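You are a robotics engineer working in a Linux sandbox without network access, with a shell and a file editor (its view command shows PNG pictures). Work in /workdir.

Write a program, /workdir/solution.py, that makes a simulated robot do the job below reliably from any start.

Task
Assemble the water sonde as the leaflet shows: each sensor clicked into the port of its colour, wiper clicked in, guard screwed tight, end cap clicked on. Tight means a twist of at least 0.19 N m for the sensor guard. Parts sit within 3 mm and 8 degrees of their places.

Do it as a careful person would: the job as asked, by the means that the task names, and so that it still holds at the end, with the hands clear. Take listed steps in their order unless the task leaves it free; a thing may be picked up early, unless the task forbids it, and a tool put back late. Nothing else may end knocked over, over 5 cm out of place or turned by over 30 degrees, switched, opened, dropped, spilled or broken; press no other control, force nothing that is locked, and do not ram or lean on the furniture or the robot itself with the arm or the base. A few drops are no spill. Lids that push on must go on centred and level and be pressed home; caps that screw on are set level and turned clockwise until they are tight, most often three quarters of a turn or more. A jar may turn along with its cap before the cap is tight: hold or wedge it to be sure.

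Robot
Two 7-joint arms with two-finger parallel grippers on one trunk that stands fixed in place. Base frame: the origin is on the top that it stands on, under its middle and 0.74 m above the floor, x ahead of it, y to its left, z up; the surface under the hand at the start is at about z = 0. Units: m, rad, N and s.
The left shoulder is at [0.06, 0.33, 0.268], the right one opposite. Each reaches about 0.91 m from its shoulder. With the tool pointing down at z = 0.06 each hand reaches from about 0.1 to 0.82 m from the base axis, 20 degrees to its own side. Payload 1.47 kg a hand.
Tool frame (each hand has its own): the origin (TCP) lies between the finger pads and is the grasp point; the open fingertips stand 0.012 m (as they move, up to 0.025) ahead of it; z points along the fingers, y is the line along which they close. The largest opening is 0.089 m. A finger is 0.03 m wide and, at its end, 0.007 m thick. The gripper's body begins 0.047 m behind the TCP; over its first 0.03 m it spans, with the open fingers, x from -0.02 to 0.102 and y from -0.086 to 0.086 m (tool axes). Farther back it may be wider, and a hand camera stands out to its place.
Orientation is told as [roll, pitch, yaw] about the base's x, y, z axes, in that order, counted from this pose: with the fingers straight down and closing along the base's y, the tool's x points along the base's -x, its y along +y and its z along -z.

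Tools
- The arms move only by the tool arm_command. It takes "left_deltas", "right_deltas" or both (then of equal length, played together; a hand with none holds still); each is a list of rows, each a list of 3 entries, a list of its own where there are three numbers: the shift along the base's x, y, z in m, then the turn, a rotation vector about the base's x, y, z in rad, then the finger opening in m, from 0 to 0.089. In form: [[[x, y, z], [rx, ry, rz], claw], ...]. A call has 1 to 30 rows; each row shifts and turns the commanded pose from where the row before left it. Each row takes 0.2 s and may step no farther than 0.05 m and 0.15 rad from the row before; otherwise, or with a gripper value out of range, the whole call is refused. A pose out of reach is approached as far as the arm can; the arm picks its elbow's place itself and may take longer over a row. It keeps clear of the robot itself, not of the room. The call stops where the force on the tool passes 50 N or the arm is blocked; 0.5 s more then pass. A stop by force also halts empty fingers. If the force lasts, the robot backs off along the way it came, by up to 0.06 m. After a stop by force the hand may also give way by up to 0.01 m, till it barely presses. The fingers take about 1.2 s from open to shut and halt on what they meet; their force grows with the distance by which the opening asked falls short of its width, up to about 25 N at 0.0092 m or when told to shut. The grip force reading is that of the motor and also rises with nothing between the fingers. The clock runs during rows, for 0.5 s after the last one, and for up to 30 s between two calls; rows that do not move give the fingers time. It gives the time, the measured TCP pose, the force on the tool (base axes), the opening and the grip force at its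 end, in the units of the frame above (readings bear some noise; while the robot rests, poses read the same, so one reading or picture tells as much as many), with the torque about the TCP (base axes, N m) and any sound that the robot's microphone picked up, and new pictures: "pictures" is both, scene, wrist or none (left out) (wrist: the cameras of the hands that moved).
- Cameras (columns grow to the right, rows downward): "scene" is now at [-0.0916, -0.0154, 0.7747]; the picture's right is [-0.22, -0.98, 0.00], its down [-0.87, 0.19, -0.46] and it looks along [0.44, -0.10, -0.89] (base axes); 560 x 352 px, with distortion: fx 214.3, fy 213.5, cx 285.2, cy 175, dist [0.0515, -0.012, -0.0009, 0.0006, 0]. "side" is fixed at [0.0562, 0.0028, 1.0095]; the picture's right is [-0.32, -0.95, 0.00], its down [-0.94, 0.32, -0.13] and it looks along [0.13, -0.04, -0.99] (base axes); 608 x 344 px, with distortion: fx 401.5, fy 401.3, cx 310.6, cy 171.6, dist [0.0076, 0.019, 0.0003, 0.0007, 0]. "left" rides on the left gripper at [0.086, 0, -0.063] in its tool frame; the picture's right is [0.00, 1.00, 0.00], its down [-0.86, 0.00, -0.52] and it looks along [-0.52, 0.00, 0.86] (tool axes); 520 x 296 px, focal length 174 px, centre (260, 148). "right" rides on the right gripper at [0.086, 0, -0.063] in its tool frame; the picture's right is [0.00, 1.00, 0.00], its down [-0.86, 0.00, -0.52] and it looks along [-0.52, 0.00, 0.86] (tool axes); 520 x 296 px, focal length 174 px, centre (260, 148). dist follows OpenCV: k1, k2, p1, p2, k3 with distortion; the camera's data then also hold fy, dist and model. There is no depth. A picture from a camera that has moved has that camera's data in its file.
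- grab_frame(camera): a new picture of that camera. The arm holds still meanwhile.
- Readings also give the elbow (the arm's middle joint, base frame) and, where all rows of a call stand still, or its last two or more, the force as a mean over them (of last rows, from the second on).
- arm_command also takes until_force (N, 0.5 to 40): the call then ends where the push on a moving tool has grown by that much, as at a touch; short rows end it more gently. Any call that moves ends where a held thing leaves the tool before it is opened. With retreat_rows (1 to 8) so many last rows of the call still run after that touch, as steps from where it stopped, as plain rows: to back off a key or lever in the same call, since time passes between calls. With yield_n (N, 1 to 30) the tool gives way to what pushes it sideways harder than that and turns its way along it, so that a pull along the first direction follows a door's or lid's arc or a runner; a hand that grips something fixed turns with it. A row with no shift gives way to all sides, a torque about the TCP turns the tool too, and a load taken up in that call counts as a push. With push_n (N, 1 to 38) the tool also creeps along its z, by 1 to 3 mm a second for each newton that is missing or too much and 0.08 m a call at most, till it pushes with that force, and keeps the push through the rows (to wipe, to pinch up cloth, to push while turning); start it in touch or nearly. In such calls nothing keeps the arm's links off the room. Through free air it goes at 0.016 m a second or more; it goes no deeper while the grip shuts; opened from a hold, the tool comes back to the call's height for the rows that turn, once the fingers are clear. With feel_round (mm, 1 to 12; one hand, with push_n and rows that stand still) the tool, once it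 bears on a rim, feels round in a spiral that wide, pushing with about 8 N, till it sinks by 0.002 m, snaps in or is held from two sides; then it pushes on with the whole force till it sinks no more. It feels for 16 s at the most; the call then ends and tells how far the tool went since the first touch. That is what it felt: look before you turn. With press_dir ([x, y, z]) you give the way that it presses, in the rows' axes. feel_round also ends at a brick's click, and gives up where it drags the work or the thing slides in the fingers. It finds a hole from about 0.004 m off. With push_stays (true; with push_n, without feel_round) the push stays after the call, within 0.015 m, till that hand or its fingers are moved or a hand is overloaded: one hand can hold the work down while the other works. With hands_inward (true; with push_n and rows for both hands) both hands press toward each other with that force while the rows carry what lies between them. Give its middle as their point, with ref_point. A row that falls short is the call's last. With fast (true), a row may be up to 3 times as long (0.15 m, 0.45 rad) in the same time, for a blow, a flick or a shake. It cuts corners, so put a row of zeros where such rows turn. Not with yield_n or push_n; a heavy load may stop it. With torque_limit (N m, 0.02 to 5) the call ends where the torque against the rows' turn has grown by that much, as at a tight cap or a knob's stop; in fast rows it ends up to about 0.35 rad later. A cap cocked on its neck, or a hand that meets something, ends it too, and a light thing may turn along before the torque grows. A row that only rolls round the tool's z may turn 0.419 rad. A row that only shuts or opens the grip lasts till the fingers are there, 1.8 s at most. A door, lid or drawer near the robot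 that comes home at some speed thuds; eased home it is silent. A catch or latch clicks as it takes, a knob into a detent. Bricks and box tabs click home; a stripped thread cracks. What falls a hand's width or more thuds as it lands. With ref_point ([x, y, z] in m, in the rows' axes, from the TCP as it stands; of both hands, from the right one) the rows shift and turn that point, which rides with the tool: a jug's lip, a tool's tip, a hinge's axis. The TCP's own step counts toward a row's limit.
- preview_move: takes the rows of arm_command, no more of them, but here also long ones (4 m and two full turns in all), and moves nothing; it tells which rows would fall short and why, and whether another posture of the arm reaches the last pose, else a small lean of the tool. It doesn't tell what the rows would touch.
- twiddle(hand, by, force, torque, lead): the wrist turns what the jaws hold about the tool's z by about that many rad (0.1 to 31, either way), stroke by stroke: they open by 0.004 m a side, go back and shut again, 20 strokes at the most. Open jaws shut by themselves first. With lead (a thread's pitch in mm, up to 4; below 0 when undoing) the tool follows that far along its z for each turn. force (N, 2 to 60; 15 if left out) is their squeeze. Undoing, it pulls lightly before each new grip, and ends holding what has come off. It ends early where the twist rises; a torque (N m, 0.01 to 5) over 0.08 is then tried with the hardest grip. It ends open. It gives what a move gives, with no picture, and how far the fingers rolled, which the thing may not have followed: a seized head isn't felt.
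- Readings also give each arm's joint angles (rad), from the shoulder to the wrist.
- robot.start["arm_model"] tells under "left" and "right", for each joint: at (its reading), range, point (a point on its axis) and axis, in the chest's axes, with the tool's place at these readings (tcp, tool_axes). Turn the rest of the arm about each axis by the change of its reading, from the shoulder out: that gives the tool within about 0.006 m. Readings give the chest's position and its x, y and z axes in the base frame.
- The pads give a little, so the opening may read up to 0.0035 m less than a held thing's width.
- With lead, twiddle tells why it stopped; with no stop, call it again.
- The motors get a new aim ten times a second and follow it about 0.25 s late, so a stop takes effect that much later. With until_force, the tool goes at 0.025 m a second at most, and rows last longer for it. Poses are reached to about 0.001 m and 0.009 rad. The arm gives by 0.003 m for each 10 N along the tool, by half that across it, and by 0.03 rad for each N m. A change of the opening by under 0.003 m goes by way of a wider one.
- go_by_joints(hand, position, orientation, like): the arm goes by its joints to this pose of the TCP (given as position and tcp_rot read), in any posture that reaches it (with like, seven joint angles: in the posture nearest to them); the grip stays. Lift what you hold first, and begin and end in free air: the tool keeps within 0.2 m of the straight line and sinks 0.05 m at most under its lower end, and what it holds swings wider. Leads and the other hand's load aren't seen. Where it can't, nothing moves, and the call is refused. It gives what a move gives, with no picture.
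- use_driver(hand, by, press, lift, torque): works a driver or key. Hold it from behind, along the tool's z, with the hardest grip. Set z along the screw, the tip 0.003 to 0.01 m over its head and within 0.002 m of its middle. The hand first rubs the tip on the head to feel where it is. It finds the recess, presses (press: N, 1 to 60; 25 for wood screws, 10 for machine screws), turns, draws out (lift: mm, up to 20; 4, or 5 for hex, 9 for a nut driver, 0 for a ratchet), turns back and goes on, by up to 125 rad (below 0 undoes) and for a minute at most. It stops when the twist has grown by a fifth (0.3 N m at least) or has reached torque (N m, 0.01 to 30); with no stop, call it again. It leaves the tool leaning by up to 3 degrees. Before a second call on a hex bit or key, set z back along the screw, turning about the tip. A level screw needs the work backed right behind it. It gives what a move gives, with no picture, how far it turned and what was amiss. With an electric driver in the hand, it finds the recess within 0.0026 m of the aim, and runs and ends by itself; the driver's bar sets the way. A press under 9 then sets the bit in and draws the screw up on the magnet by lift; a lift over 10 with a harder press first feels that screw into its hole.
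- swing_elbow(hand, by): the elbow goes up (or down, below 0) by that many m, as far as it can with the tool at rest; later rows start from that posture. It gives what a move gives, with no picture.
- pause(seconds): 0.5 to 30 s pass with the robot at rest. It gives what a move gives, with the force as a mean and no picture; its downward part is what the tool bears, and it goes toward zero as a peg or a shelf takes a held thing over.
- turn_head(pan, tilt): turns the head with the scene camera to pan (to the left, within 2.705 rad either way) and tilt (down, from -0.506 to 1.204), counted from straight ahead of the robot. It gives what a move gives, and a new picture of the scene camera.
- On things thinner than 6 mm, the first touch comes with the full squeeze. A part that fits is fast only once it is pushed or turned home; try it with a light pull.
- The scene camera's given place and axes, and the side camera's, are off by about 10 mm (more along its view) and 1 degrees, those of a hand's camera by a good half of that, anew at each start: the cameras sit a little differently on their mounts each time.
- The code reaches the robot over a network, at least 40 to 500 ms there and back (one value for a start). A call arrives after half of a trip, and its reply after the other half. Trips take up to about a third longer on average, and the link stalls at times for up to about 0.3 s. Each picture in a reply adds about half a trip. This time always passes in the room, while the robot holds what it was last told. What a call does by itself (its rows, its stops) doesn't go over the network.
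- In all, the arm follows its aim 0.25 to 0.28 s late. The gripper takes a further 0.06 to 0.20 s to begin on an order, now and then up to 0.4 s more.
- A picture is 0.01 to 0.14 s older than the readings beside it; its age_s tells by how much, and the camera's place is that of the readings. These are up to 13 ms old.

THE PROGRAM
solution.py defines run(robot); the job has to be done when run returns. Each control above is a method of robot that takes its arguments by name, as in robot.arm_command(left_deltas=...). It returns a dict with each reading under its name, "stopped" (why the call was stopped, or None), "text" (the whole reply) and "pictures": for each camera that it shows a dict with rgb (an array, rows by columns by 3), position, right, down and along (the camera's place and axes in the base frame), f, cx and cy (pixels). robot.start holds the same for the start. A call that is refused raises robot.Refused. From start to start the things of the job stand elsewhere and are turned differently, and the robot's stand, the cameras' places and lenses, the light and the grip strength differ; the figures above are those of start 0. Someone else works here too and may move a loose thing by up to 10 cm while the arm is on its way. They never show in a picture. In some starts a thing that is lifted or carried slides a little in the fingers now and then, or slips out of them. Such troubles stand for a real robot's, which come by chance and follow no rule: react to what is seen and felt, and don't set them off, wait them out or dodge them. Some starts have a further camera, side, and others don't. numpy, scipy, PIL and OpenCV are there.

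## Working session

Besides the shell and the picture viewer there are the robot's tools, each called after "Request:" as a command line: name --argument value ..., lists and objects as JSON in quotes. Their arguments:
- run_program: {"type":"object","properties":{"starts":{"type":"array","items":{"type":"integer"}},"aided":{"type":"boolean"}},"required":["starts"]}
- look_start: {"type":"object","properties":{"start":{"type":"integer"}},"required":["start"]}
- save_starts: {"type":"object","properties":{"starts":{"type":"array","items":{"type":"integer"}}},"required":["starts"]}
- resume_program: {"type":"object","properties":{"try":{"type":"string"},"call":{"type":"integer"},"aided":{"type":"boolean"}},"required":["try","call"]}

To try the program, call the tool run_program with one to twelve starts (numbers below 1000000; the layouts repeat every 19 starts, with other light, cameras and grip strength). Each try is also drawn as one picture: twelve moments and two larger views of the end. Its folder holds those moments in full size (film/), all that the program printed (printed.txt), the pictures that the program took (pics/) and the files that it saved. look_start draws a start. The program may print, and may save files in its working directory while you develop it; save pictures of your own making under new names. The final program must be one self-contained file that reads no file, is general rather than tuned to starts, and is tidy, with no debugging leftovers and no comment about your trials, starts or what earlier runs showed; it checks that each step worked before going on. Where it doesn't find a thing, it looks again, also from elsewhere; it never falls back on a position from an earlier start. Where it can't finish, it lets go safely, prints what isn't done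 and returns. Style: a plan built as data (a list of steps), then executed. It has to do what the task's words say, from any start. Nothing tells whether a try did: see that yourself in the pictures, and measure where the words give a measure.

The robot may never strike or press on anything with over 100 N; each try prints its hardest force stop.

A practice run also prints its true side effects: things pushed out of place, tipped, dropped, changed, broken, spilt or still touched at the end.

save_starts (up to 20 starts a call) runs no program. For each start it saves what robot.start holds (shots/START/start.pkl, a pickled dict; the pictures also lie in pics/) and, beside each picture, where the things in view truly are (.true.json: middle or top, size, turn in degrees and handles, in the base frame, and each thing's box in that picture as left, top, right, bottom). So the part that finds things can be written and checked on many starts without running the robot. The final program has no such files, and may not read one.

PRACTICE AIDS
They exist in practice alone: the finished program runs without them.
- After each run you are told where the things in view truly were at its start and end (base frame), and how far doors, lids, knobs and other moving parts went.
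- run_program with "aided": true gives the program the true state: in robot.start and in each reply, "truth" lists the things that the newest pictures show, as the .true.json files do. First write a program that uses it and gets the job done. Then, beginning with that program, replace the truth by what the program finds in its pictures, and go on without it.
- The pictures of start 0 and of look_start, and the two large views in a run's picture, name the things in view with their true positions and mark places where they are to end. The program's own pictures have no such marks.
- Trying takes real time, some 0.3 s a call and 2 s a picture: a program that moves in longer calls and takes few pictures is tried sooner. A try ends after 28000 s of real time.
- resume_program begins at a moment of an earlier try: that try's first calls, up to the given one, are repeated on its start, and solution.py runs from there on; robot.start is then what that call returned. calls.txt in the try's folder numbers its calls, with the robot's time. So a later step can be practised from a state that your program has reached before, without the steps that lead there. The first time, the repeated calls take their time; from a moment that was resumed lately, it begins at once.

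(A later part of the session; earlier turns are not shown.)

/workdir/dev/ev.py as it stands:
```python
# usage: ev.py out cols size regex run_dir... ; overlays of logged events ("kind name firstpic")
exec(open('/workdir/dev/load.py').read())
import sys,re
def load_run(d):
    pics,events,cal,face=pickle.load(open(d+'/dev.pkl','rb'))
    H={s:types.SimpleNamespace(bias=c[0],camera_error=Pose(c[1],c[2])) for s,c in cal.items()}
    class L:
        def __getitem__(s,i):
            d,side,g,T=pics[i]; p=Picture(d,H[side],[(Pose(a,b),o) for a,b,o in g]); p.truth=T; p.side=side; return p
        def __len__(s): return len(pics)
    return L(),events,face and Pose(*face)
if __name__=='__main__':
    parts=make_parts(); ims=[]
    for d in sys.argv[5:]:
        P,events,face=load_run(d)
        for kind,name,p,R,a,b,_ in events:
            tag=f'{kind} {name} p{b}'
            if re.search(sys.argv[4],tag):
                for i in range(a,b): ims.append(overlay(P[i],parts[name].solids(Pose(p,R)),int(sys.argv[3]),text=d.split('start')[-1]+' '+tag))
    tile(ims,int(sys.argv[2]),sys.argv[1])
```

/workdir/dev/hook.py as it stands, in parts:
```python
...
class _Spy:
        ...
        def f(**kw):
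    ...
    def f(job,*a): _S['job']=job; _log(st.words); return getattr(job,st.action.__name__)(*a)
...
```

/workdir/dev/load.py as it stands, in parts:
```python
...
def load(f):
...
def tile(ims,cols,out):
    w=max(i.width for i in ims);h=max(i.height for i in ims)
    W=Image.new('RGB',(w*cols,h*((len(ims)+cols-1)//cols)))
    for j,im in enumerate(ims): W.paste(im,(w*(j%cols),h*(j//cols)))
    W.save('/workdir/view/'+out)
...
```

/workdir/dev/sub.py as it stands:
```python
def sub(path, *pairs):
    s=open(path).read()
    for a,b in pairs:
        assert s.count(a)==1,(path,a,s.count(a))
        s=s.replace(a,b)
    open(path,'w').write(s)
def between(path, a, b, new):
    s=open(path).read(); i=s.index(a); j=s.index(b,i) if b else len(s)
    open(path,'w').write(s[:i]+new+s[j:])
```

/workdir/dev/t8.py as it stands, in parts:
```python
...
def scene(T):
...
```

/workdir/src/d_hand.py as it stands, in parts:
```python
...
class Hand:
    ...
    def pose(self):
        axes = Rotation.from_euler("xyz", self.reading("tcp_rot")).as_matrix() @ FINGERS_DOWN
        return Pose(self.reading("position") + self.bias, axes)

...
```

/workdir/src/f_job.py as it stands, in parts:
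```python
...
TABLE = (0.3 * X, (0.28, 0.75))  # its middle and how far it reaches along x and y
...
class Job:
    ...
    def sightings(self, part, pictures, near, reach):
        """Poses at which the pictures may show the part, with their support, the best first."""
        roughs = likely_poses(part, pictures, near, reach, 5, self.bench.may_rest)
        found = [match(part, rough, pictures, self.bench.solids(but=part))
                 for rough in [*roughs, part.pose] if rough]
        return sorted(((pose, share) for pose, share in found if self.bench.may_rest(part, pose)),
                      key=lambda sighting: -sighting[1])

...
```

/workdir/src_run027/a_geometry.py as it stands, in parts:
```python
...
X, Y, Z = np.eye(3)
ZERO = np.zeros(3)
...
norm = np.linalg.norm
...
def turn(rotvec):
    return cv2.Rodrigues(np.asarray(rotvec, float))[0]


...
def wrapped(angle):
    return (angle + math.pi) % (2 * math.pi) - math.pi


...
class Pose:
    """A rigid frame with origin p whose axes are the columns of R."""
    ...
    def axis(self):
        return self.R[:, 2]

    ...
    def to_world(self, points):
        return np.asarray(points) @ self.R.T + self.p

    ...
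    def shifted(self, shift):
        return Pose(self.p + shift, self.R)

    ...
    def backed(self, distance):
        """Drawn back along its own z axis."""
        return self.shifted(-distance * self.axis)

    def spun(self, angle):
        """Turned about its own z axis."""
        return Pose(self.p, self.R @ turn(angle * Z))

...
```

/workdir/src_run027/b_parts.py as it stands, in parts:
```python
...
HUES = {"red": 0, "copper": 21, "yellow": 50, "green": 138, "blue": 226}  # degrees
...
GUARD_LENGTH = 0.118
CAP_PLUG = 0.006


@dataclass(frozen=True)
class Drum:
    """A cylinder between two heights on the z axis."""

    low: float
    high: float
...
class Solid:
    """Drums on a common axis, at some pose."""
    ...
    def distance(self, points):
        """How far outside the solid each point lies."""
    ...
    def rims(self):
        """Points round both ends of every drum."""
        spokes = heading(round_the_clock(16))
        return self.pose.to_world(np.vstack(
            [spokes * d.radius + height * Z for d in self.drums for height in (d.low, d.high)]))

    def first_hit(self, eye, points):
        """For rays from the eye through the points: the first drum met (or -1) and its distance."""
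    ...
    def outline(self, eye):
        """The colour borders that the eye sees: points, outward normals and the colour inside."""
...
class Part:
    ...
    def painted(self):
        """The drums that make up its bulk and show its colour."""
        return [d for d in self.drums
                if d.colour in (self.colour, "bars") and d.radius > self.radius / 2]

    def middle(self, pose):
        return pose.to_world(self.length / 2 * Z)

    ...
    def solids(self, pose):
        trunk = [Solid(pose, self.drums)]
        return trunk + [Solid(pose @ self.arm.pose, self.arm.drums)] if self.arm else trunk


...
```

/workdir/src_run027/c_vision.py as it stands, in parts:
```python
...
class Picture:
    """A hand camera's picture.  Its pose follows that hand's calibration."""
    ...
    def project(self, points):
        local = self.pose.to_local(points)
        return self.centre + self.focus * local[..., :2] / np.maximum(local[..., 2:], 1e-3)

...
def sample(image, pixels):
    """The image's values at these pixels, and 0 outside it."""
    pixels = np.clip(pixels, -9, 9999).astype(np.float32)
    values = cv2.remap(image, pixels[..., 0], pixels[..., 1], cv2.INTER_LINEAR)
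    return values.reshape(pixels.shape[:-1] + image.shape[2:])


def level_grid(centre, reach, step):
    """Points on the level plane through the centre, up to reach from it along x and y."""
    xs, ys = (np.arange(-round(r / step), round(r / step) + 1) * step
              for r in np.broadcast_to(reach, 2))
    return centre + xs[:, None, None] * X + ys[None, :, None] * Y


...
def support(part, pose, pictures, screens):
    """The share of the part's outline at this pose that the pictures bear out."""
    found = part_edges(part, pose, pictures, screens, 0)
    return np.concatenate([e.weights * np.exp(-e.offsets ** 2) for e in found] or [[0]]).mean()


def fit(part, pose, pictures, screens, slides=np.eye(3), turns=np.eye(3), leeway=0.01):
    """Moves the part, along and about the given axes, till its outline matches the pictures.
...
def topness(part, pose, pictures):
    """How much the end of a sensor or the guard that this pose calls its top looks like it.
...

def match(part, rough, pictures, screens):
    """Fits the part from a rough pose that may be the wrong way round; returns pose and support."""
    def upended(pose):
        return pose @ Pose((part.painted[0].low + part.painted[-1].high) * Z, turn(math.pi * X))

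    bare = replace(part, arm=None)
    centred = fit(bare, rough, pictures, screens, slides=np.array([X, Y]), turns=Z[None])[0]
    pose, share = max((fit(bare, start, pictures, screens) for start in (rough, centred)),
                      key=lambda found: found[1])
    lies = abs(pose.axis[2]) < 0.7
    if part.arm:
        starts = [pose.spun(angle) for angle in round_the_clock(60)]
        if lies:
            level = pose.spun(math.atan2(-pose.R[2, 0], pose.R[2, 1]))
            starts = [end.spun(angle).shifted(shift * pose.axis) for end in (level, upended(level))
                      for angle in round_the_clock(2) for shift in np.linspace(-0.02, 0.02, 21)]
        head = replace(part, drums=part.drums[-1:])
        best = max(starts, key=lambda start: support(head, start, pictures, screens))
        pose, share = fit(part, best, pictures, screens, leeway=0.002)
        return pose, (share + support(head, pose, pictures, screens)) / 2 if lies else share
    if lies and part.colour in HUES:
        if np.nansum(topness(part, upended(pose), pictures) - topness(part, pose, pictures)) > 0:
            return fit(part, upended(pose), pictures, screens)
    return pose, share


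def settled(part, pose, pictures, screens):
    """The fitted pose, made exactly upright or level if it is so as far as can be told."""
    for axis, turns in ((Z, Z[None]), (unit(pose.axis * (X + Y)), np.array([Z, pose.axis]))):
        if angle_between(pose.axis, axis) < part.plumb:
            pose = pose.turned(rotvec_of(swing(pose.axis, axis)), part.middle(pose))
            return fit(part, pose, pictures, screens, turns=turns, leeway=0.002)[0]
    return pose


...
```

```bash
cd /workdir
grep -n -A75 "click the wiper in" runs/030_start17/dev.log | head -90 | cut -c1-220; cat dev/t18.py
```

```text
72: 585.2 c318 p73 click the wiper in, pointing as in the leaflet
73- 601.5 c328 p76   see wiper 0.91 0.91 0.25 at [252. 243.  67.] tilt 0.1 yaw -91 | err [ 0.4 -0.2 -0.6] T0 Y-90.0
74- 601.5 c328 p76   found wiper at [252. 243.  67.] tilt 0.0 yaw -91 | err [ 0.4 -0.2 -0.7] T0 Y-90.0
75- 617.4 c333 p77   there wiper 0.87
76- 620.2 c335 p78   there wiper 0.82
77- 623.0 c337 p79   there wiper 0.85
78- 630.9 c343 p80   there wiper 0.84
79- 632.9 c344 p80   grasp left rot [  0.1  -0.1 104.7] q [ 0.9 -1.  -0.6  3.  -0.5  1.1 -0.5] open 0.0144 foot [  0.7   0.  114.3] F [ 0.5 -0.6  0.2] at [252. 243.  68.] tilt 0.1 yaw -91 | err [-0.  -0.4 -0.5] T0 Y-90.0
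80- 637.7 c346 p80    heard thud
81- 637.7 c346 p80    STOP stopped in row 12 (left hand): the held thing left the tool; the commanded pose is now the measured one
82- 637.7 c346 p80 HITCH the wiper slipped out of the fingers
83: 650.8 c352 p80 click the wiper in, pointing as in the leaflet
84- 668.7 c361 p83   see wiper 0.48 0.44 0.32 at [324. 163.  16.] tilt 88.0 yaw 19 | err [5.4 0.4 1.4] T89 Y19.0
85- 696.0 c371 p85   see wiper 0.47 0.46 0.33 at [312. 155.  18.] tilt 92.7 yaw -162 | err [-7.3 -8.5  2.8] T89 Y19.0
86- 721.4 c382 p88   see wiper 0.43 0.43 0.32 at [327. 153.  18.] tilt 93.2 yaw 18 | err [  7.5 -10.1   3.4] T89 Y19.0
87- 746.3 c392 p91   see wiper 0.40 0.37 0.36 at [501.  88.  63.] tilt 5.0 yaw 79 | err [181.8 -75.2  48.4] T89 Y19.0
88- 766.5 c399 p93   see wiper 0.23 0.18 0.12 at [499.  94.  55.] tilt 4.8 yaw -46 | err [179.8 -68.7  40. ] T89 Y19.0
89- 780.4 c405 p95   see wiper 0.69 0.68 0.26 at [319. 156.  12.] tilt 91.2 yaw 17 | err [-0.  -6.9 -3.5] T89 Y19.0
90- 803.9 c415 p98   see wiper 0.45 0.44 0.43 at [321. 160.   7.] tilt 86.9 yaw 18 | err [ 2.1 -3.4 -8.3] T89 Y19.0
91- 829.2 c425 p101   see wiper 0.52 0.43 0.39 at [323. 163.  17.] tilt 89.0 yaw 19 | err [4.  0.3 2.3] T89 Y19.0
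92- 851.3 c432 p103   see wiper 0.57 0.57 0.46 at [324. 165.  16.] tilt 90.7 yaw 18 | err [4.6 1.5 0.7] T89 Y19.0
93- 876.7 c443 p106   see wiper 0.50 0.44 0.41 at [323. 164.  17.] tilt 89.3 yaw 19 | err [3.8 0.7 2.2] T89 Y19.0
94- 902.3 c453 p109   see wiper 0.48 0.41 0.32 at [323. 163.  18.] tilt 89.3 yaw 19 | err [4.  0.5 2.8] T89 Y19.0
95- 921.2 c460 p111   see wiper 0.43 0.43 0.34 at [324. 164.  17.] tilt 93.9 yaw 18 | err [4.8 1.2 2. ] T89 Y19.0
96- 947.6 c471 p114   see wiper 0.49 0.43 0.23 at [323. 164.  17.] tilt 91.1 yaw 19 | err [4.  0.7 2.2] T89 Y19.0
97- 971.4 c481 p117   see wiper 0.49 0.49 0.48 at [323. 163.  18.] tilt 87.8 yaw 19 | err [4.  0.3 3.2] T89 Y19.0
98- 997.9 c491 p120   see wiper 0.52 0.35 0.29 at [321. 163.  15.] tilt 88.4 yaw 19 | err [ 1.7  0.2 -0.3] T89 Y19.0
99-1027.4 c501 p123   see wiper 0.28 0.28 0.23 at [266. 243.   9.] tilt 87.4 yaw 180 | err [-52.8  80.   -6.4] T89 Y19.0
100-1056.6 c512 p126   see wiper 0.43 0.33 0.32 at [487.  28.  67.] tilt 5.7 yaw -86 | err [ 167.8 -134.8   51.7] T89 Y19.0
101-1082.3 c522 p129   see wiper 0.31 0.22 0.19 at [ 348. -119.   17.] tilt 88.5 yaw 48 | err [  28.5 -281.7    1.9] T89 Y19.0
102-1112.9 c532 p132   see wiper 0.33 0.29 0.23 at [463. 318.  60.] tilt 7.2 yaw 3 | err [143.7 155.4  44.6] T89 Y19.0
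103-1133.9 c537 p133    ELBOW left [-0.126, 0.1526, 0.4201]
104-1133.9 c537 p133    SWING [-0.126, 0.1526, 0.4201] [-0.126, 0.1526, 0.4201] [0.  0.  0.1] [-0.8 -1.2 -0.   2.9 -0.   1.5 -0.1] 1.1s
105-1135.0 c538 p133     left h row 1
106-1135.0 c538 p133    ELBOW left [-0.126, 0.1526, 0.4201]
107-1136.5 c539 p133    ELBOW left [-0.1209, 0.1436, 0.4142]
108-1136.5 c539 p133    SWING [-0.1209, 0.1436, 0.4142] [-0.1209, 0.1436, 0.4142] [0. 0. 0.] [-0.8 -1.2 -0.   3.1 -0.   1.3  0. ] 1.0s
109-1137.5 c540 p133     left h row 1
110-1137.5 c540 p133    ELBOW left [-0.1209, 0.1436, 0.4142]
111-1140.6 c542 p134    ELBOW left [-0.0644, 0.1043, 0.4164]
112-1140.6 c542 p134    SWING [-0.0644, 0.1043, 0.4164] [-0.0697, 0.107, 0.4166] [-0.2 -0.2 -0.2] [-1.  -1.2  0.2  2.9  0.1  1.5  0.6] 1.4s
113-1142.0 c543 p134     left h row 1
114-1142.0 c543 p134    ELBOW left [-0.0697, 0.107, 0.4166]
115-1143.5 c544 p134    ELBOW left [-0.068, 0.1048, 0.409]
116-1143.5 c544 p134    SWING [-0.068, 0.1048, 0.409] [-0.0709, 0.1065, 0.4094] [-0.1  0.   0.2] [-1.  -1.2  0.2  3.   0.2  1.3  0.7] 1.3s
117-1144.8 c545 p134     left h row 1
118-1144.8 c545 p134    ELBOW left [-0.0709, 0.1065, 0.4094]
119-1144.8 c546 p135   see wiper 0.37 0.25 0.23 at [121. 296.  16.] tilt 94.8 yaw -176 | err [-198.   133.2    0.7] T89 Y19.0
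120-1175.5 c557 p138   see wiper 0.36 0.31 0.26 at [ 410. -250.    6.] tilt 83.9 yaw 84 | err [  91.1 -412.6   -9. ] T89 Y19.0
121-1202.4 c564 p141   see wiper 0.36 0.28 0.15 at [ 345. -254.    9.] tilt 81.2 yaw 78 | err [  26.1 -416.8   -6.1] T89 Y19.0
122-1202.4 c564 p141 HITCH the wiper is nowhere to be seen
123:1218.3 c567 p141 click the wiper in, pointing as in the leaflet
124-1230.8 c575 p143   see wiper 0.49 0.47 0.28 at [313. 150.  17.] tilt 100.9 yaw -159 | err [ -6.3 -13.3   1.9] T89 Y19.0
125-1255.1 c586 p146   see wiper 0.45 0.44 0.19 at [326. 153.  19.] tilt 94.2 yaw 18 | err [ 7.5 -9.8  3.8] T89 Y19.0
126-1281.0 c596 p149   see wiper 0.40 0.36 0.35 at [493.  84.  65.] tilt 1.0 yaw -180 | err [174.  -79.2  50.2] T89 Y19.0
127-1304.6 c603 p151   see wiper 0.25 0.20 0.19 at [492. 110.  56.] tilt 3.2 yaw 106 | err [172.8 -52.8  41. ] T89 Y19.0
128-1318.3 c609 p153   see wiper 0.71 0.65 0.43 at [320. 157.  13.] tilt 92.0 yaw 17 | err [ 0.8 -6.3 -2.2] T89 Y19.0
129-1341.9 c619 p156   see wiper 0.50 0.49 0.37 at [323. 163.  18.] tilt 88.6 yaw 19 | err [4.  0.2 2.8] T89 Y19.0
130-1367.9 c629 p159   see wiper 0.45 0.21 0.18 at [323. 164.  19.] tilt 87.7 yaw 19 | err [4.  0.6 4. ] T89 Y19.0
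131-1391.3 c637 p161   see wiper 0.61 0.48 0.40 at [324. 164.  16.] tilt 89.3 yaw 19 | err [5.1 0.7 1.2] T89 Y19.0
132-1419.0 c648 p164   see wiper 0.48 0.43 0.24 at [323. 163.  18.] tilt 88.4 yaw 19 | err [4.  0.4 3.1] T89 Y19.0
133-1452.0 c659 p167   see wiper 0.39 0.38 0.37 at [330.  80.  18.] tilt 94.4 yaw -5 | err [ 10.9 -82.9   2.7] T89 Y19.0
134-1480.7 c669 p169   see wiper 0.61 0.47 0.42 at [ 392. -242.   60.] tilt 13.2 yaw 20 | err [  72.9 -405.2   45.1] T89 Y19.0
135-1499.2 c677 p172   see wiper 0.34 0.31 0.29 at [ 326. -121.   16.] tilt 87.9 yaw 156 | err [   6.7 -283.5    0.6] T89 Y19.0
136-1527.2 c687 p175   see wiper 0.54 0.48 0.47 at [260. 309.  15.] tilt 92.0 yaw 178 | err [-59.4 146.   -0.5] T89 Y19.0
137-1553.0 c697 p178   see wiper 0.50 0.45 0.38 at [321. 163.  15.] tilt 87.5 yaw 19 | err [2.1 0.4 0.5] T89 Y19.0
138-1581.6 c707 p181   see wiper 0.27 0.27 0.26 at [266. 202.  18.] tilt 103.2 yaw 178 | err [-52.5  38.9   3.1] T89 Y19.0
139-1612.0 c718 p184   see wiper 0.46 0.34 0.32 at [485.  24.  69.] tilt 2.8 yaw -97 | err [ 165.6 -139.3   54.4] T89 Y19.0
140-1638.4 c728 p187   see wiper 0.26 0.25 0.22 at [256.  19.  63.] tilt 1.5 yaw 161 | err [ -63.1 -143.8   48. ] T89 Y19.0
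141-1669.9 c738 p190   see wiper 0.33 0.31 0.26 at [264. 312.   8.] tilt 89.3 yaw -177 | err [-55.1 149.4  -7.1] T89 Y19.0
142-1684.9 c739 p190    SWING [-0.0495, 0.2198, 0.5218] [-0.0495, 0.2198, 0.5218] [0.3 0.  0. ] [-0.7 -0.7  0.2  2.7  0.1  1.2  0. ] 1.0s
143-1685.9 c740 p190     left h row 1
144-1688.4 c741 p190    ELBOW left [-0.1416, 0.1843, 0.4287]
145-1689.9 c742 p190    ELBOW left [-0.1477, 0.1749, 0.4093]
146-1689.9 c742 p190    SWING [-0.1477, 0.1749, 0.4093] [-0.1477, 0.1749, 0.4093] [0.1 0.  0.2] [-0.7 -1.2 -0.2  3.  -0.2  1.3 -0.8] 1.1s
147-1691.0 c743 p190     left h row 1
148-1691.0 c743 p190    ELBOW left [-0.1477, 0.1749, 0.4093]
149-1694.0 c745 p191    ELBOW left [-0.1054, 0.1284, 0.4156]
150-1694.0 c745 p191    SWING [-0.1054, 0.1284, 0.4156] [-0.1054, 0.1284, 0.4156] [0.  0.1 0.1] [-0.9 -1.2  0.   2.9  0.   1.5 -0.2] 1.0s
151-1695.0 c746 p191     left h row 1
152-1695.0 c746 p191    ELBOW left [-0.1054, 0.1284, 0.4156]
153-1696.6 c747 p191    ELBOW left [-0.1005, 0.1256, 0.4156]
154-1696.6 c747 p191    SWING [-0.1005, 0.1256, 0.4156] [-0.1005, 0.1256, 0.4156] [ 0.  -0.1  0. ] [-0.9 -1.2  0.1  3.1  0.1  1.3 -0.1] 1.1s
155-1697.7 c748 p191     left h row 1
156-1697.7 c748 p191    ELBOW left [-0.1005, 0.1256, 0.4156]
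157-1700.7 c750 p192    ELBOW left [-0.0357, 0.0846, 0.4078]
158-1700.7 c750 p192    SWING [-0.0357, 0.0846, 0.4078] [-0.0615, 0.1006, 0.413] [0.  0.1 0. ] [-1.  -1.2  0.2  2.9  0.2  1.5  0.6] 1.1s
159-1701.8 c751 p192     left h row 1
160-1701.8 c751 p192    ELBOW left [-0.0615, 0.1006, 0.413]
161-1703.5 c752 p192    ELBOW left [-0.0603, 0.0991, 0.4104]
import sys; __name__='x'; exec(open('/workdir/dev/ev.py').read()); exec(open('/workdir/dev/t8.py').read())
N={'green sensor':'salinity sensor','red sensor':'acidity sensor','yellow sensor':'turbidity sensor','blue sensor':'oxygen sensor','wiper':'wiper','guard':'sensor guard','end cap':'end cap'}
def replay(d,pat):
    P,events,face=load_run(d); job=scene(P[len(P)-1].truth)
    for kind,name,p,R,a,b,poses in events:
        if kind=='see' and re.search(pat,f'{name} p{b}'):
            for q in job.parts.values(): q.pose=Pose(*poses[q.name]) if q.name in poses else None
            part=job.parts[name]; part.pose=None
            pics=[P[i] for i in range(a,b)]; t=pics[-1].truth[N[name]]; c=np.array(t['centre'])
            vis=sum(sample(p.open_view,p.project(c[None]))[0]>0.5 for p in pics)
            if vis: yield job,part,pics,t,c,vis,b
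if sys.argv[0].endswith('t18.py'):
  for d in sys.argv[2:]:
    out=d[-3:]+':'
    for job,part,pics,t,c,vis,b in replay(d,sys.argv[1]):
        args=TABLE if len(pics)==2 else (c+[0.03,0.03,0],0.16)
        L=list(likely_poses(part,pics,*args,8,lambda pl:job.bench.room(pl[None],but=part)>0.003))
        L=[l for l in L if (l.axis[2]>.5)==(t['tilt']<45)]
        r=[i for i,l in enumerate(L) if norm((part.middle(l)-c)[:2])<0.025]
        out+=' %s%s%d=%s'%(part.name[0],'s' if len(pics)==2 else 'c',vis,r[0] if r else 'X')
    print(out,flush=True)
```

```bash
cd /workdir && OMP_NUM_THREADS=1 python dev/ev.py a.png 3 400 'see wiper p(83|101)$' runs/030_start17; cat dev/load.py dev/t8.py
```

```text
import pickle,glob,time,os,types
from PIL import Image, ImageDraw
for _f in sorted(glob.glob('/workdir/src/*.py')): exec(compile(open(_f).read(),_f,'exec'))
np.set_printoptions(precision=2,suppress=True,linewidth=200)
FILES=sorted(glob.glob('/workdir/runs/0[01][09]_*/shots.pkl'))
def tool_of(st,side): return Pose(st[side+'_position'],Rotation.from_euler('xyz',st[side+'_tcp_rot']).as_matrix()@FINGERS_DOWN)
def load(f):
    S,_=pickle.load(open(f,'rb'))
    body=np.array([*S['scene']['truth']['sonde body']['centre'][:2],0.108])
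    cams={s:types.SimpleNamespace(bias=ZERO,camera_error=Pose()) for s in('left','right')}; P={}
    for n,d in S.items():
        if d['cam']!='scene':
            P[n]=Picture(d,cams[d['cam']],[(tool_of(d['state'],s),d['state'][s+'_opening']) for s in cams]); P[n].raw=d
    out=pickle.load(open(f.replace('shots','cal'),'rb'))
    for s in cams: cams[s].camera_error=Pose(*out[s][:2]); cams[s].ports=out[s][2]; cams[s].bias=body-out[s][2].mean(0)
    return P,cams,body
def tile(ims,cols,out):
    w=max(i.width for i in ims);h=max(i.height for i in ims)
    W=Image.new('RGB',(w*cols,h*((len(ims)+cols-1)//cols)))
    for j,im in enumerate(ims): W.paste(im,(w*(j%cols),h*(j//cols)))
    W.save('/workdir/view/'+out)
def overlay(p, solids, size=300, half=None, text=''):
    px=np.vstack([p.project(s.outline(p.pose.p)[0]) for s in solids]); c=(px.min(0)+px.max(0))/2
    half=half or (px.max(0)-px.min(0)).max()/2+10; s=size/(2*half)
    M=np.array([[s,0,size/2-s*c[0]],[0,s,size/2-s*c[1]]])
    rgb=p.rgb.copy(); rgb[...,2]+=40*(1-p.open_view)
    im=cv2.warpAffine(rgb,M,(size,size),flags=cv2.INTER_CUBIC)
    im=(255*np.clip(im/255,0,1)**0.7).astype(np.uint8)
    for q in (px-c)*s+size/2: cv2.circle(im,tuple(int(round(a)) for a in q),1,(255,0,255),-1)
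    im=Image.fromarray(im).rotate(180); ImageDraw.Draw(im).text((3,3),text,fill=(255,0,0)); return im
exec(open('/workdir/dev/load.py').read())
st=pickle.load(open('/workdir/shots/0/start.pkl','rb'))
import sys
def scene(T):
    job=Job(types.SimpleNamespace(start=st)); b=job.bench
    c=np.array([*T['sonde body']['centre'][:2],0.108]); k=0.01167
    b.place_sonde(c+k*np.array([[-1,-1,0],[-1,1,0],[1,1,0],[1,-1,0]]))
    for n,dy in(('green sensor',.119),('yellow sensor',.157),('wiper',.195),('blue sensor',.233),('red sensor',.271)):
        p=b.parts[n]; p.pose=p.holder=Pose([c[0],c[1]+dy,0.015],b.face.R); b.fixtures.append(Solid(p.holder,RACK))
    g=T['sensor guard']; ax=Z if g['tilt']<10 else (-X if g['centre'][0]<0.2 else -Y)
    b.parts['guard'].pose=Pose(np.array(g['centre'])-0.059*ax,swing(Z,ax))
    g=T['end cap']; ax=turn(X*math.radians(g['tilt']))@Z
    b.parts['end cap'].pose=Pose(np.array(g['centre'])-0.014*ax,swing(Z,ax))
    return job
def eul(p): return (Rotation.from_matrix(p.R@FINGERS_DOWN).as_euler('xyz')*57.3).round()
if __name__=='__main__':
  for f in FILES:
    job=scene(pickle.load(open(f,'rb'))[0]['scene']['truth']); b=job.bench; out=f.split('/')[-2]
    for p in b.parts.values():
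        t=time.time(); goals=([p.seat] if p.pose.axis[2]>0.7 else [])+b.rests(p)
        for i,g in enumerate(goals):
            if ch:=b.transfer(p,g): break
        if ch:
            h,grip=ch; tool,c=b.placing(h,p,grip.inverse()@p.pose,g)
            out+=' |%s %s%d %s>%s %.0fs'%(p.name[:2],h.side[0],i,eul(grip),eul(tool),time.time()-t)
        else: out+=' |%s NONE'%p.name
        p.pose=p.seat; p.seated=True
    print(out.replace('. ',' ').replace('.]',']').replace('-0 ','0 ').replace('  ',' ').replace('  ',' ').replace('[ 0 0','[').replace('[0 0','['),flush=True)
```

View /workdir/view/a.png

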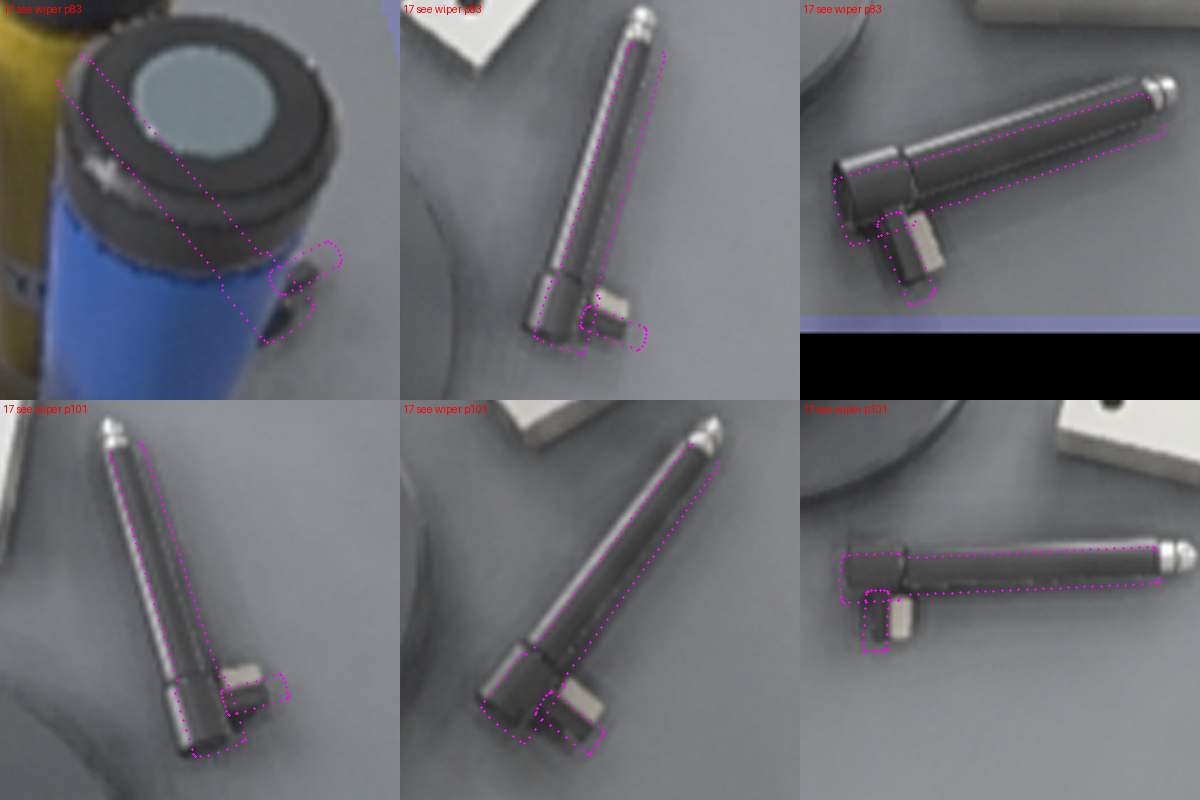

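```bash
cd /workdir && grep -l "see wiper.* T\(8\|9\)[0-9] " runs/*/dev.log | while read f; do echo $f $(grep -c "see wiper.* T\(8\|9\)[0-9] " $f); done; grep -n -A22 "DROP end cap" runs/030_start2/dev.log | tail -30 | cut -c1-200
```

```text
runs/018_start308/dev.log 40
runs/030_start17/dev.log 151
129-1364.5 c664 p126   found end cap at [ 308. -161.   24.] tilt 0.0 | err [0.8 0.1 0.4] T0 Y127.0
130-1372.6 c668 p127   there end cap 0.85
131-1378.0 c670 p128   there end cap 0.85
132-1383.4 c672 p129   there end cap 0.80
133-1391.9 c678 p130   there end cap 0.71
134-1394.5 c679 p130   grasp right rot [   0.     0.2 -150.4] q [ 0.1 -0.2  0.6  2.8  0.3  0.5 -0.1] open 0.0216 foot [-0.2  0.  39.8] F [ 0.1 -0.1 -0.3] at [ 308. -161.   24.] tilt 0.0 | err [-0.   0
135-1400.4 c681 p130    heard thud
136:1400.4 c681 p130 DROP end cap 11 14 [306.8 -17.1 237.1]
137-1403.6 c682 p130 HITCH the end cap slipped out of the fingers
138-1417.0 c687 p130 click the end cap on
139-1433.2 c696 p133   see end cap 0.93 0.39 0.17 at [176.  41.  24.] tilt 5.0 | err [0.9 2.2 9.7] T180 Y4.0
140-1452.5 c706 p136   see end cap 0.90 0.90 0.16 at [175.  41.  25.] tilt 4.8 | err [ 0.1  1.5 11.1] T180 Y4.0
141-1452.5 c706 p136   found end cap at [175.  40.  24.] tilt 0.0 | err [ 0.4  1.  10. ] T180 Y4.0
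142-1460.8 c710 p137   there end cap 0.95
143-1466.1 c712 p138   there end cap 0.93
144-1471.5 c714 p139   there end cap 0.85
145-1479.9 c720 p140   there end cap 0.90
146-1484.5 c722 p140 HITCH the fingers did not get hold of the end cap
147-1498.9 c728 p140 click the end cap on
148-1516.6 c737 p143   see end cap 0.88 0.88 0.12 at [176.  38.  25.] tilt 4.0 | err [ 0.2  0.7 10.9] T180 Y3.0
149-1516.6 c737 p143   found end cap at [176.  37.  24.] tilt 0.0 | err [ 0.3  0.2 10. ] T180 Y3.0
150-1525.0 c741 p144   there end cap 0.95
151-1530.4 c743 p145   there end cap 0.92
152-1535.8 c745 p146   there end cap 0.86
153-1543.9 c751 p147   there end cap 0.90
154-1548.5 c753 p147 HITCH the fingers did not get hold of the end cap
155-1561.1 c758 p147 click the end cap on
156-1578.7 c767 p150   see end cap 0.88 0.88 0.12 at [177.  36.  25.] tilt 4.5 | err [ 0.   0.6 11.3] T180 Y2.0
157-1578.7 c767 p150   found end cap at [177.  35.  24.] tilt 0.0 | err [ 0.3  0.2 10.2] T180 Y2.0
158-1587.0 c771 p151   there end cap 0.95
```

```bash
cd /workdir && cat > dev/t28.py <<'E'
# cache the picture sets in which a lying wiper was looked for
exec(open('/workdir/dev/t18.py').read())
out=[]
for d,lim in(('runs/018_start308',40),('runs/030_start17',44)):
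    P,events,face=load_run(d); n=0
    for kind,name,p,R,a,b,poses in events:
        if kind=='see' and name=='wiper':
            pics=[P[i] for i in range(a,b)]; t=pics[-1].truth['wiper']
            if t['tilt']<45: continue
            n+=1
            if n>lim: break
            out.append((d[-3:],b,[dict(data=dict(rgb=np.zeros((4,4,3)))) and {k:v for k,v in q.__dict__.items() if k in('stated','hand','grippers','focus','centre','rgb')} for q in pics],t,poses,P[len(P)-1].truth))
def enc(x):
    if isinstance(x,Pose): return ('POSE',x.p,x.R)
    if isinstance(x,types.SimpleNamespace): return ('NS',enc(x.__dict__))
    if isinstance(x,dict): return {k:enc(v) for k,v in x.items()}
    if isinstance(x,(list,tuple)): return [enc(v) for v in x]
    return x
pickle.dump(enc(out),open('/tmp/lying.pkl','wb')); print(len(out))
E
OMP_NUM_THREADS=1 python dev/t28.py
cat > dev/t29.py <<'E'
exec(open('/workdir/dev/t18.py').read())
def dec(x):
    if isinstance(x,tuple) and x[0]=='POSE': return Pose(x[1],x[2])
    if isinstance(x,tuple) and x[0]=='NS': return types.SimpleNamespace(**dec(x[1]))
    if isinstance(x,dict): return {k:dec(v) for k,v in x.items()}
    if isinstance(x,list): return [dec(v) for v in x]
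    return x
def mk(d):
    s=d['stated']; return Picture(dict(right=s.R[:,0],down=s.R[:,1],along=s.R[:,2],position=s.p,f=d['focus'],cx=d['centre'][0]+.5,cy=d['centre'][1]+.5,rgb=d['rgb']-6),d['hand'],d['grippers'])
def sets(sel=None):
    for run,b,pics,t,poses,T in dec(pickle.load(open('/tmp/lying.pkl','rb'))):
        if sel and not re.search(sel,f'{run} p{b}'): continue
        job=scene(T)
        for q in job.parts.values(): q.pose=Pose(*poses[q.name]) if q.name in poses else None
        part=job.parts['wiper']; part.pose=None
        yield run,b,job,part,[mk(p) for p in pics],t
if sys.argv[0].endswith('t29.py'):
  out=''
  for run,b,job,part,pics,t in sets(sys.argv[1]):
    c=np.array(t['centre'])
    if len(pics)==2: args=TABLE
    else:
        p=pics[1]; g=min(p.grippers,key=lambda g:norm(g[0].p-p.pose.p))[0]; near=g.to_world([0.005,0,0.1]); args=(near,0.16)
    F=job.sightings(part,pics,*args); e=[max(norm(part.middle(p)+0.0075*p.R[:,0]-c),0.1*abs(wrapped(math.atan2(p.R[1,0],p.R[0,0])-t['yaw']/57.3))) for p,q in F]
    good=[(q,x) for (p,q),x in zip(F,e) if x<0.012]; bad=[q for (p,q),x in zip(F,e) if x>=0.012]
    inr=len(pics)==2 or abs((c-near)[:2]).max()<0.12
    out+=' %d%s=%s/%.0f'%(b,'s' if len(pics)==2 else 'c','%.0f(%.0f)'%(good[0][0]*100,good[0][1]*1e3) if good else 'X' if inr else '-',100*max(bad+[0]))
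  print(sys.argv[1],out)
E
(OMP_NUM_THREADS=1 python dev/t29.py 308 & OMP_NUM_THREADS=1 python dev/t29.py t17; wait)
```

```text
84
308  70c=75(2)/42 73c=72(2)/31 75s=X/55 78c=-/33 81c=71(1)/33 83s=X/42 86c=73(2)/48 88s=84(4)/24 91c=72(2)/37 93s=X/50 96c=71(1)/36 98s=62(3)/54 101c=68(1)/37 104c=71(1)/54 107c=53(4)/45 110c=-/42 113c=-/36 116c=45(10)/33 119c=-/32 122c=-/28 125c=-/38 128c=-/37 131c=-/33 134c=-/25 137c=-/32 140c=-/36 143c=-/30 145s=47(11)/51 148c=-/36 151c=-/50 154c=-/43 160c=-/45 166c=-/39 171c=-/52 176c=-/42 180c=-/44 183c=49(3)/50 186c=62(3)/33 188s=50(10)/61 191c=58(10)/33
t17  83c=48(6)/38 85s=X/47 88c=X/43 91c=-/40 93s=X/18 95s=69(8)/26 98c=X/43 101c=X/43 103s=57(5)/46 106c=44(8)/44 109c=X/41 111s=43(6)/34 114c=X/43 117c=49(5)/22 120c=X/42 123c=-/29 126c=-/44 129c=-/26 132c=-/32 135c=-/38 138c=-/36 141c=-/31 143s=X/49 146c=X/45 149c=-/40 151s=X/20 153s=71(7)/66 156c=50(5)/28 159c=45(6)/19 161s=61(5)/47 164c=X/54 167c=-/37 169s=47(6)/61 172c=-/31 175c=47(5)/51 178c=44(7)/46 181c=-/32 184c=-/42 187c=-/51 190c=-/35 193c=-/38 196c=-/33 199c=-/37 201s=50(5)/47
```

```bash
cd /workdir && cp -r src src_run030 && python - <<'E'
exec(open('dev/sub.py').read())
between('src/c_vision.py','def match(part, rough, pictures, screens):','def settled(',
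'''def upended(part, pose):
    """The pose in which the part fills the same place the other way round."""
    return pose @ Pose((part.painted[0].low + part.painted[-1].high) * Z, turn(math.pi * X))


def match_lying_wiper(part, roughs, pictures, screens):
    """Returns the pose at which the pictures best show the wiper's tones, and how well they do.

    Its gloss spoils its outline, but it is dark with a pale plug and a pale brush.
    """
    trunk, arm = part.solids(Pose())
    plug, brush = Solid(Pose(), part.drums[:1]), Solid(arm.pose.shifted(-0.0065 * Z), arm.drums)
    patch = level_grid(ZERO, (0.035, 0.065), 0.0015).reshape(-1, 3)[:, [0, 2, 1]]
    patch += part.middle(Pose())
    outside = np.minimum(trunk.distance(patch), arm.distance(patch))
    pale = np.minimum(plug.distance(patch), brush.distance(patch)) < 0
    patch, tones = patch[outside < 0.009], np.where(pale, 1, -1 * (outside < 0))[outside < 0.009]

    def likeness(pose, views):
        shades = [sample(p.brightness, p.project(pose.to_world(patch))) for p in views]
        return np.mean([np.corrcoef(np.log(shade + 9), tones)[0, 1] for shade in shades] or [0])

    def shows(picture, points):
        seen, eye = sample(picture.open_view, picture.project(points)) > 0.5, picture.pose.p
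        for screen in screens:
            seen &= screen.first_hit(eye, points)[1] > norm(points - eye, axis=1)
        return seen.mean() > 0.8

    found = []
    for rough in roughs:
        level = rough.spun(math.atan2(-rough.R[2, 0], rough.R[2, 1]))
        views = [p for p in pictures if shows(p, level.to_world(patch))]
        found += [(pose, likeness(pose, views)) for end in (level, upended(part, level))
                  for angle in round_the_clock(2) for shift in np.linspace(-0.024, 0.024, 25)
                  for pose in [end.spun(angle).backed(shift)]]
    return max(found, key=lambda entry: entry[1])


def match(part, rough, pictures, screens):
    """Fits the part from a rough pose that may be the wrong way round; returns pose and support."""
    bare = replace(part, arm=None)
    centred = fit(bare, rough, pictures, screens, slides=np.array([X, Y]), turns=Z[None])[0]
    pose, share = max((fit(bare, start, pictures, screens) for start in (rough, centred)),
                      key=lambda found: found[1])
    lies = abs(pose.axis[2]) < 0.7
    if part.arm and lies:
        return match_lying_wiper(part, (rough, centred, pose), pictures, screens)
    if part.arm:
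        head = replace(part, drums=part.drums[-1:])
        best = max((pose.spun(angle) for angle in round_the_clock(60)),
                   key=lambda start: support(head, start, pictures, screens))
        return fit(part, best, pictures, screens, leeway=0.002)
    if lies and part.colour in HUES:
        reverse = upended(part, pose)
        if np.nansum(topness(part, reverse, pictures) - topness(part, pose, pictures)) > 0:
            return fit(part, reverse, pictures, screens)
    return pose, share


''')
E
cat dev/sub.py; grep -n "def settled" src/c_vision.py
(OMP_NUM_THREADS=1 python dev/t29.py 308 & OMP_NUM_THREADS=1 python dev/t29.py t17; wait)
```

```text
def sub(path, *pairs):
    s=open(path).read()
    for a,b in pairs:
        assert s.count(a)==1,(path,a,s.count(a))
        s=s.replace(a,b)
    open(path,'w').write(s)
def between(path, a, b, new):
    s=open(path).read(); i=s.index(a); j=s.index(b,i) if b else len(s)
    open(path,'w').write(s[:i]+new+s[j:])
362:def settled(part, pose, pictures, screens):
t17  83c=56(6)/18 85s=58(4)/47 88c=62(6)/28 91c=-/48 93s=X/18 95s=77(5)/22 98c=62(5)/43 101c=64(5)/30 103s=64(5)/49 106c=63(5)/57 109c=64(6)/58 111s=54(5)/34 114c=64(5)/41 117c=63(5)/31 120c=66(4)/49 123c=-/42 126c=-/48 129c=-/26 132c=-/50 135c=-/48 138c=-/48 141c=-/55 143s=58(4)/47 146c=65(5)/17 149c=-/54 151s=X/19 153s=76(5)/44 156c=63(5)/39 159c=59(7)/19 161s=64(6)/49 164c=63(6)/54 167c=-/52 169s=53(5)/61 172c=-/40 175c=63(5)/31 178c=66(4)/50 181c=-/20 184c=-/48 187c=-/51 190c=-/47 193c=-/36 196c=-/48 199c=-/55 201s=61(5)/47
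308  70c=57(2)/31 73c=56(5)/36 75s=55(8)/55 78c=-/60 81c=52(5)/39 83s=X/42 86c=57(3)/50 88s=69(5)/49 91c=57(2)/49 93s=X/58 96c=54(5)/41 98s=42(4)/54 101c=X/40 104c=54(5)/36 107c=X/59 110c=-/47 113c=-/47 116c=-/39 119c=-/47 122c=-/31 125c=-/36 128c=-/36 131c=-/45 134c=-/45 137c=-/52 140c=-/34 143c=-/38 145s=49(11)/51 148c=-/57 151c=-/50 154c=-/49 160c=-/48 166c=-/51 171c=-/52 176c=-/48 180c=-/49 183c=53(3)/55 186c=58(5)/49 188s=54(9)/61 191c=-/58
```

```bash
cd /workdir && python - <<'E'
exec(open('dev/sub.py').read())
between('src/c_vision.py','def match_lying_wiper(','def match(',
'''def likeness(marks, pose, pictures):
    """How clearly, up to 1, each mark is darker or paler than what lies on both its sides."""
    contrasts = []
    for (first, last, side, tone), picture in itertools.product(marks, pictures):
        points = np.linspace(first, last, 9) + np.outer([0, -1, 1], side)[:, None]
        shades = np.log(sample(picture.brightness, picture.project(pose.to_world(points))) + 1)
        contrasts.append(np.tanh(6 * (tone * (shades[0] - shades[1:])).min(0)).mean())
    return np.mean(contrasts or [0])


def match_lying_wiper(part, roughs, pictures, screens):
    """Returns its pose and likeness.  It is known by its marks, as its gloss spoils its outline."""
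    def in_view(picture, points):
        seen, eye = sample(picture.open_view, picture.project(points)) > 0.5, picture.pose.p
        for screen in screens:
            seen &= screen.first_hit(eye, points)[1] > norm(points - eye, axis=1)
        return seen.mean() > 0.8

    found = []
    for rough in roughs:
        level = rough.spun(math.atan2(-rough.R[2, 0], rough.R[2, 1]))
        views = [p for p in pictures if in_view(p, part.solids(level)[0].rims())]
        poses = [end.spun(angle).backed(shift) for end in (level, upended(part, level))
                 for angle in round_the_clock(2) for shift in np.linspace(-0.024, 0.024, 33)]
        found += [(pose, likeness(WIPER_MARKS, pose, views)) for pose in poses]
    return max(found, key=lambda entry: entry[1])


''')
sub('src/b_parts.py',('CAP_PLUG = 0.006\n','''CAP_PLUG = 0.006

# The wiper's plug, shaft, brush and arm: both ends, the step to beside it, and pale or dark.
WIPER_MARKS = [((0, 0, 0.003), (0, 0, 0.009), 0.009 * X, 1),
               ((0, 0, 0.014), (0, 0, 0.102), 0.012 * X, -1),
               ((0.012, 0, 0.0885), (0.017, 0, 0.0885), 0.008 * Z, 1),
               ((0.012, 0, 0.095), (0.017, 0, 0.095), 0.007 * Z, -1)]
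'''))
E
(OMP_NUM_THREADS=1 python dev/t29.py 308 & OMP_NUM_THREADS=1 python dev/t29.py t17; wait)
```

```text
308  70c=82(2)/31 73c=48(5)/31 75s=27(8)/55 78c=-/33 81c=50(5)/40 83s=X/42 86c=59(2)/36 88s=87(5)/22 91c=58(2)/42 93s=54(7)/42 96c=51(5)/42 98s=71(4)/54 101c=47(5)/37 104c=52(5)/39 107c=74(6)/36 110c=-/40 113c=-/20 116c=-/32 119c=-/33 122c=-/28 125c=-/23 128c=-/28 131c=-/33 134c=-/22 137c=-/25 140c=-/36 143c=-/30 145s=33(8)/51 148c=-/25 151c=-/50 154c=-/39 160c=-/38 166c=-/39 171c=-/52 176c=-/42 180c=-/44 183c=-/51 186c=83(2)/26 188s=37(8)/61 191c=49(5)/43
t17  83c=50(7)/36 85s=50(4)/47 88c=63(7)/28 91c=-/40 93s=X/18 95s=100(5)/22 98c=51(5)/29 101c=60(5)/30 103s=47(5)/37 106c=59(5)/29 109c=55(5)/35 111s=64(4)/34 114c=60(5)/41 117c=55(5)/22 120c=57(4)/32 123c=-/18 126c=-/44 129c=-/20 132c=-/34 135c=-/18 138c=-/43 141c=-/18 143s=46(4)/47 146c=61(5)/17 149c=-/40 151s=X/28 153s=100(5)/25 156c=56(5)/28 159c=78(5)/19 161s=46(5)/29 164c=54(5)/54 167c=-/29 169s=53(5)/61 172c=-/31 175c=52(5)/26 178c=57(4)/32 181c=-/27 184c=-/42 187c=-/51 190c=-/36 193c=-/32 196c=-/45 199c=-/35 201s=51(4)/47
```

```bash
cd /workdir && cat > dev/t30.py <<'E'
exec(open('/workdir/dev/t29.py').read())
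ims=[]
for run,b,job,part,pics,t in sets(sys.argv[1]):
    c=np.array(t['centre']); pose,q=job.sightings(part,pics,c,0.16)[0]
    print(run,b,'%.2f'%q,(part.middle(pose)+0.0075*pose.R[:,0]-c)@pose.R*1e3,pose.p*1e3,pose.axis,[['%.1f'%likeness([m],pose,[p]) for m in WIPER_MARKS] for p in pics])
    for p in pics:
        px=p.project(pose.to_world(np.vstack([np.linspace(a,e,2) for a,e,s,_ in WIPER_MARKS]))); cc=px.mean(0)*0+(px.min(0)+px.max(0))/2; half=(px.max(0)-px.min(0)).max()/2+14; size=330; s=size/2/half
        im=cv2.warpAffine(p.rgb,np.array([[s,0,size/2-s*cc[0]],[0,s,size/2-s*cc[1]]]),(size,size),flags=cv2.INTER_CUBIC); im=(255*np.clip(im/255,0,1)**0.7).astype(np.uint8)
        for z in (px-cc)*s+size/2: cv2.circle(im,tuple(int(round(a)) for a in z),2,(255,0,255),-1)
        ims.append(Image.fromarray(im).rotate(180))
tile(ims,3,'a.png')
E
OMP_NUM_THREADS=1 python dev/t30.py '308 p73|t17 p98'
```

```text
308 73 0.49 [ 1.69  3.   -1.27] [328.93 199.49  12.  ] [-0.34  0.94 -0.  ] [['0.0', '-0.1', '0.0', '0.0'], ['-0.6', '1.0', '1.0', '0.9'], ['-1.0', '0.8', '0.8', '1.0']]
t17 98 0.51 [ 4.38 -3.    0.85] [299.13 210.77  12.  ] [ 0.33 -0.94  0.  ] [['-0.6', '0.9', '1.0', '1.0'], ['-0.9', '1.0', '0.9', '1.0'], ['-1.0', '1.0', '0.8', '1.0']]
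```

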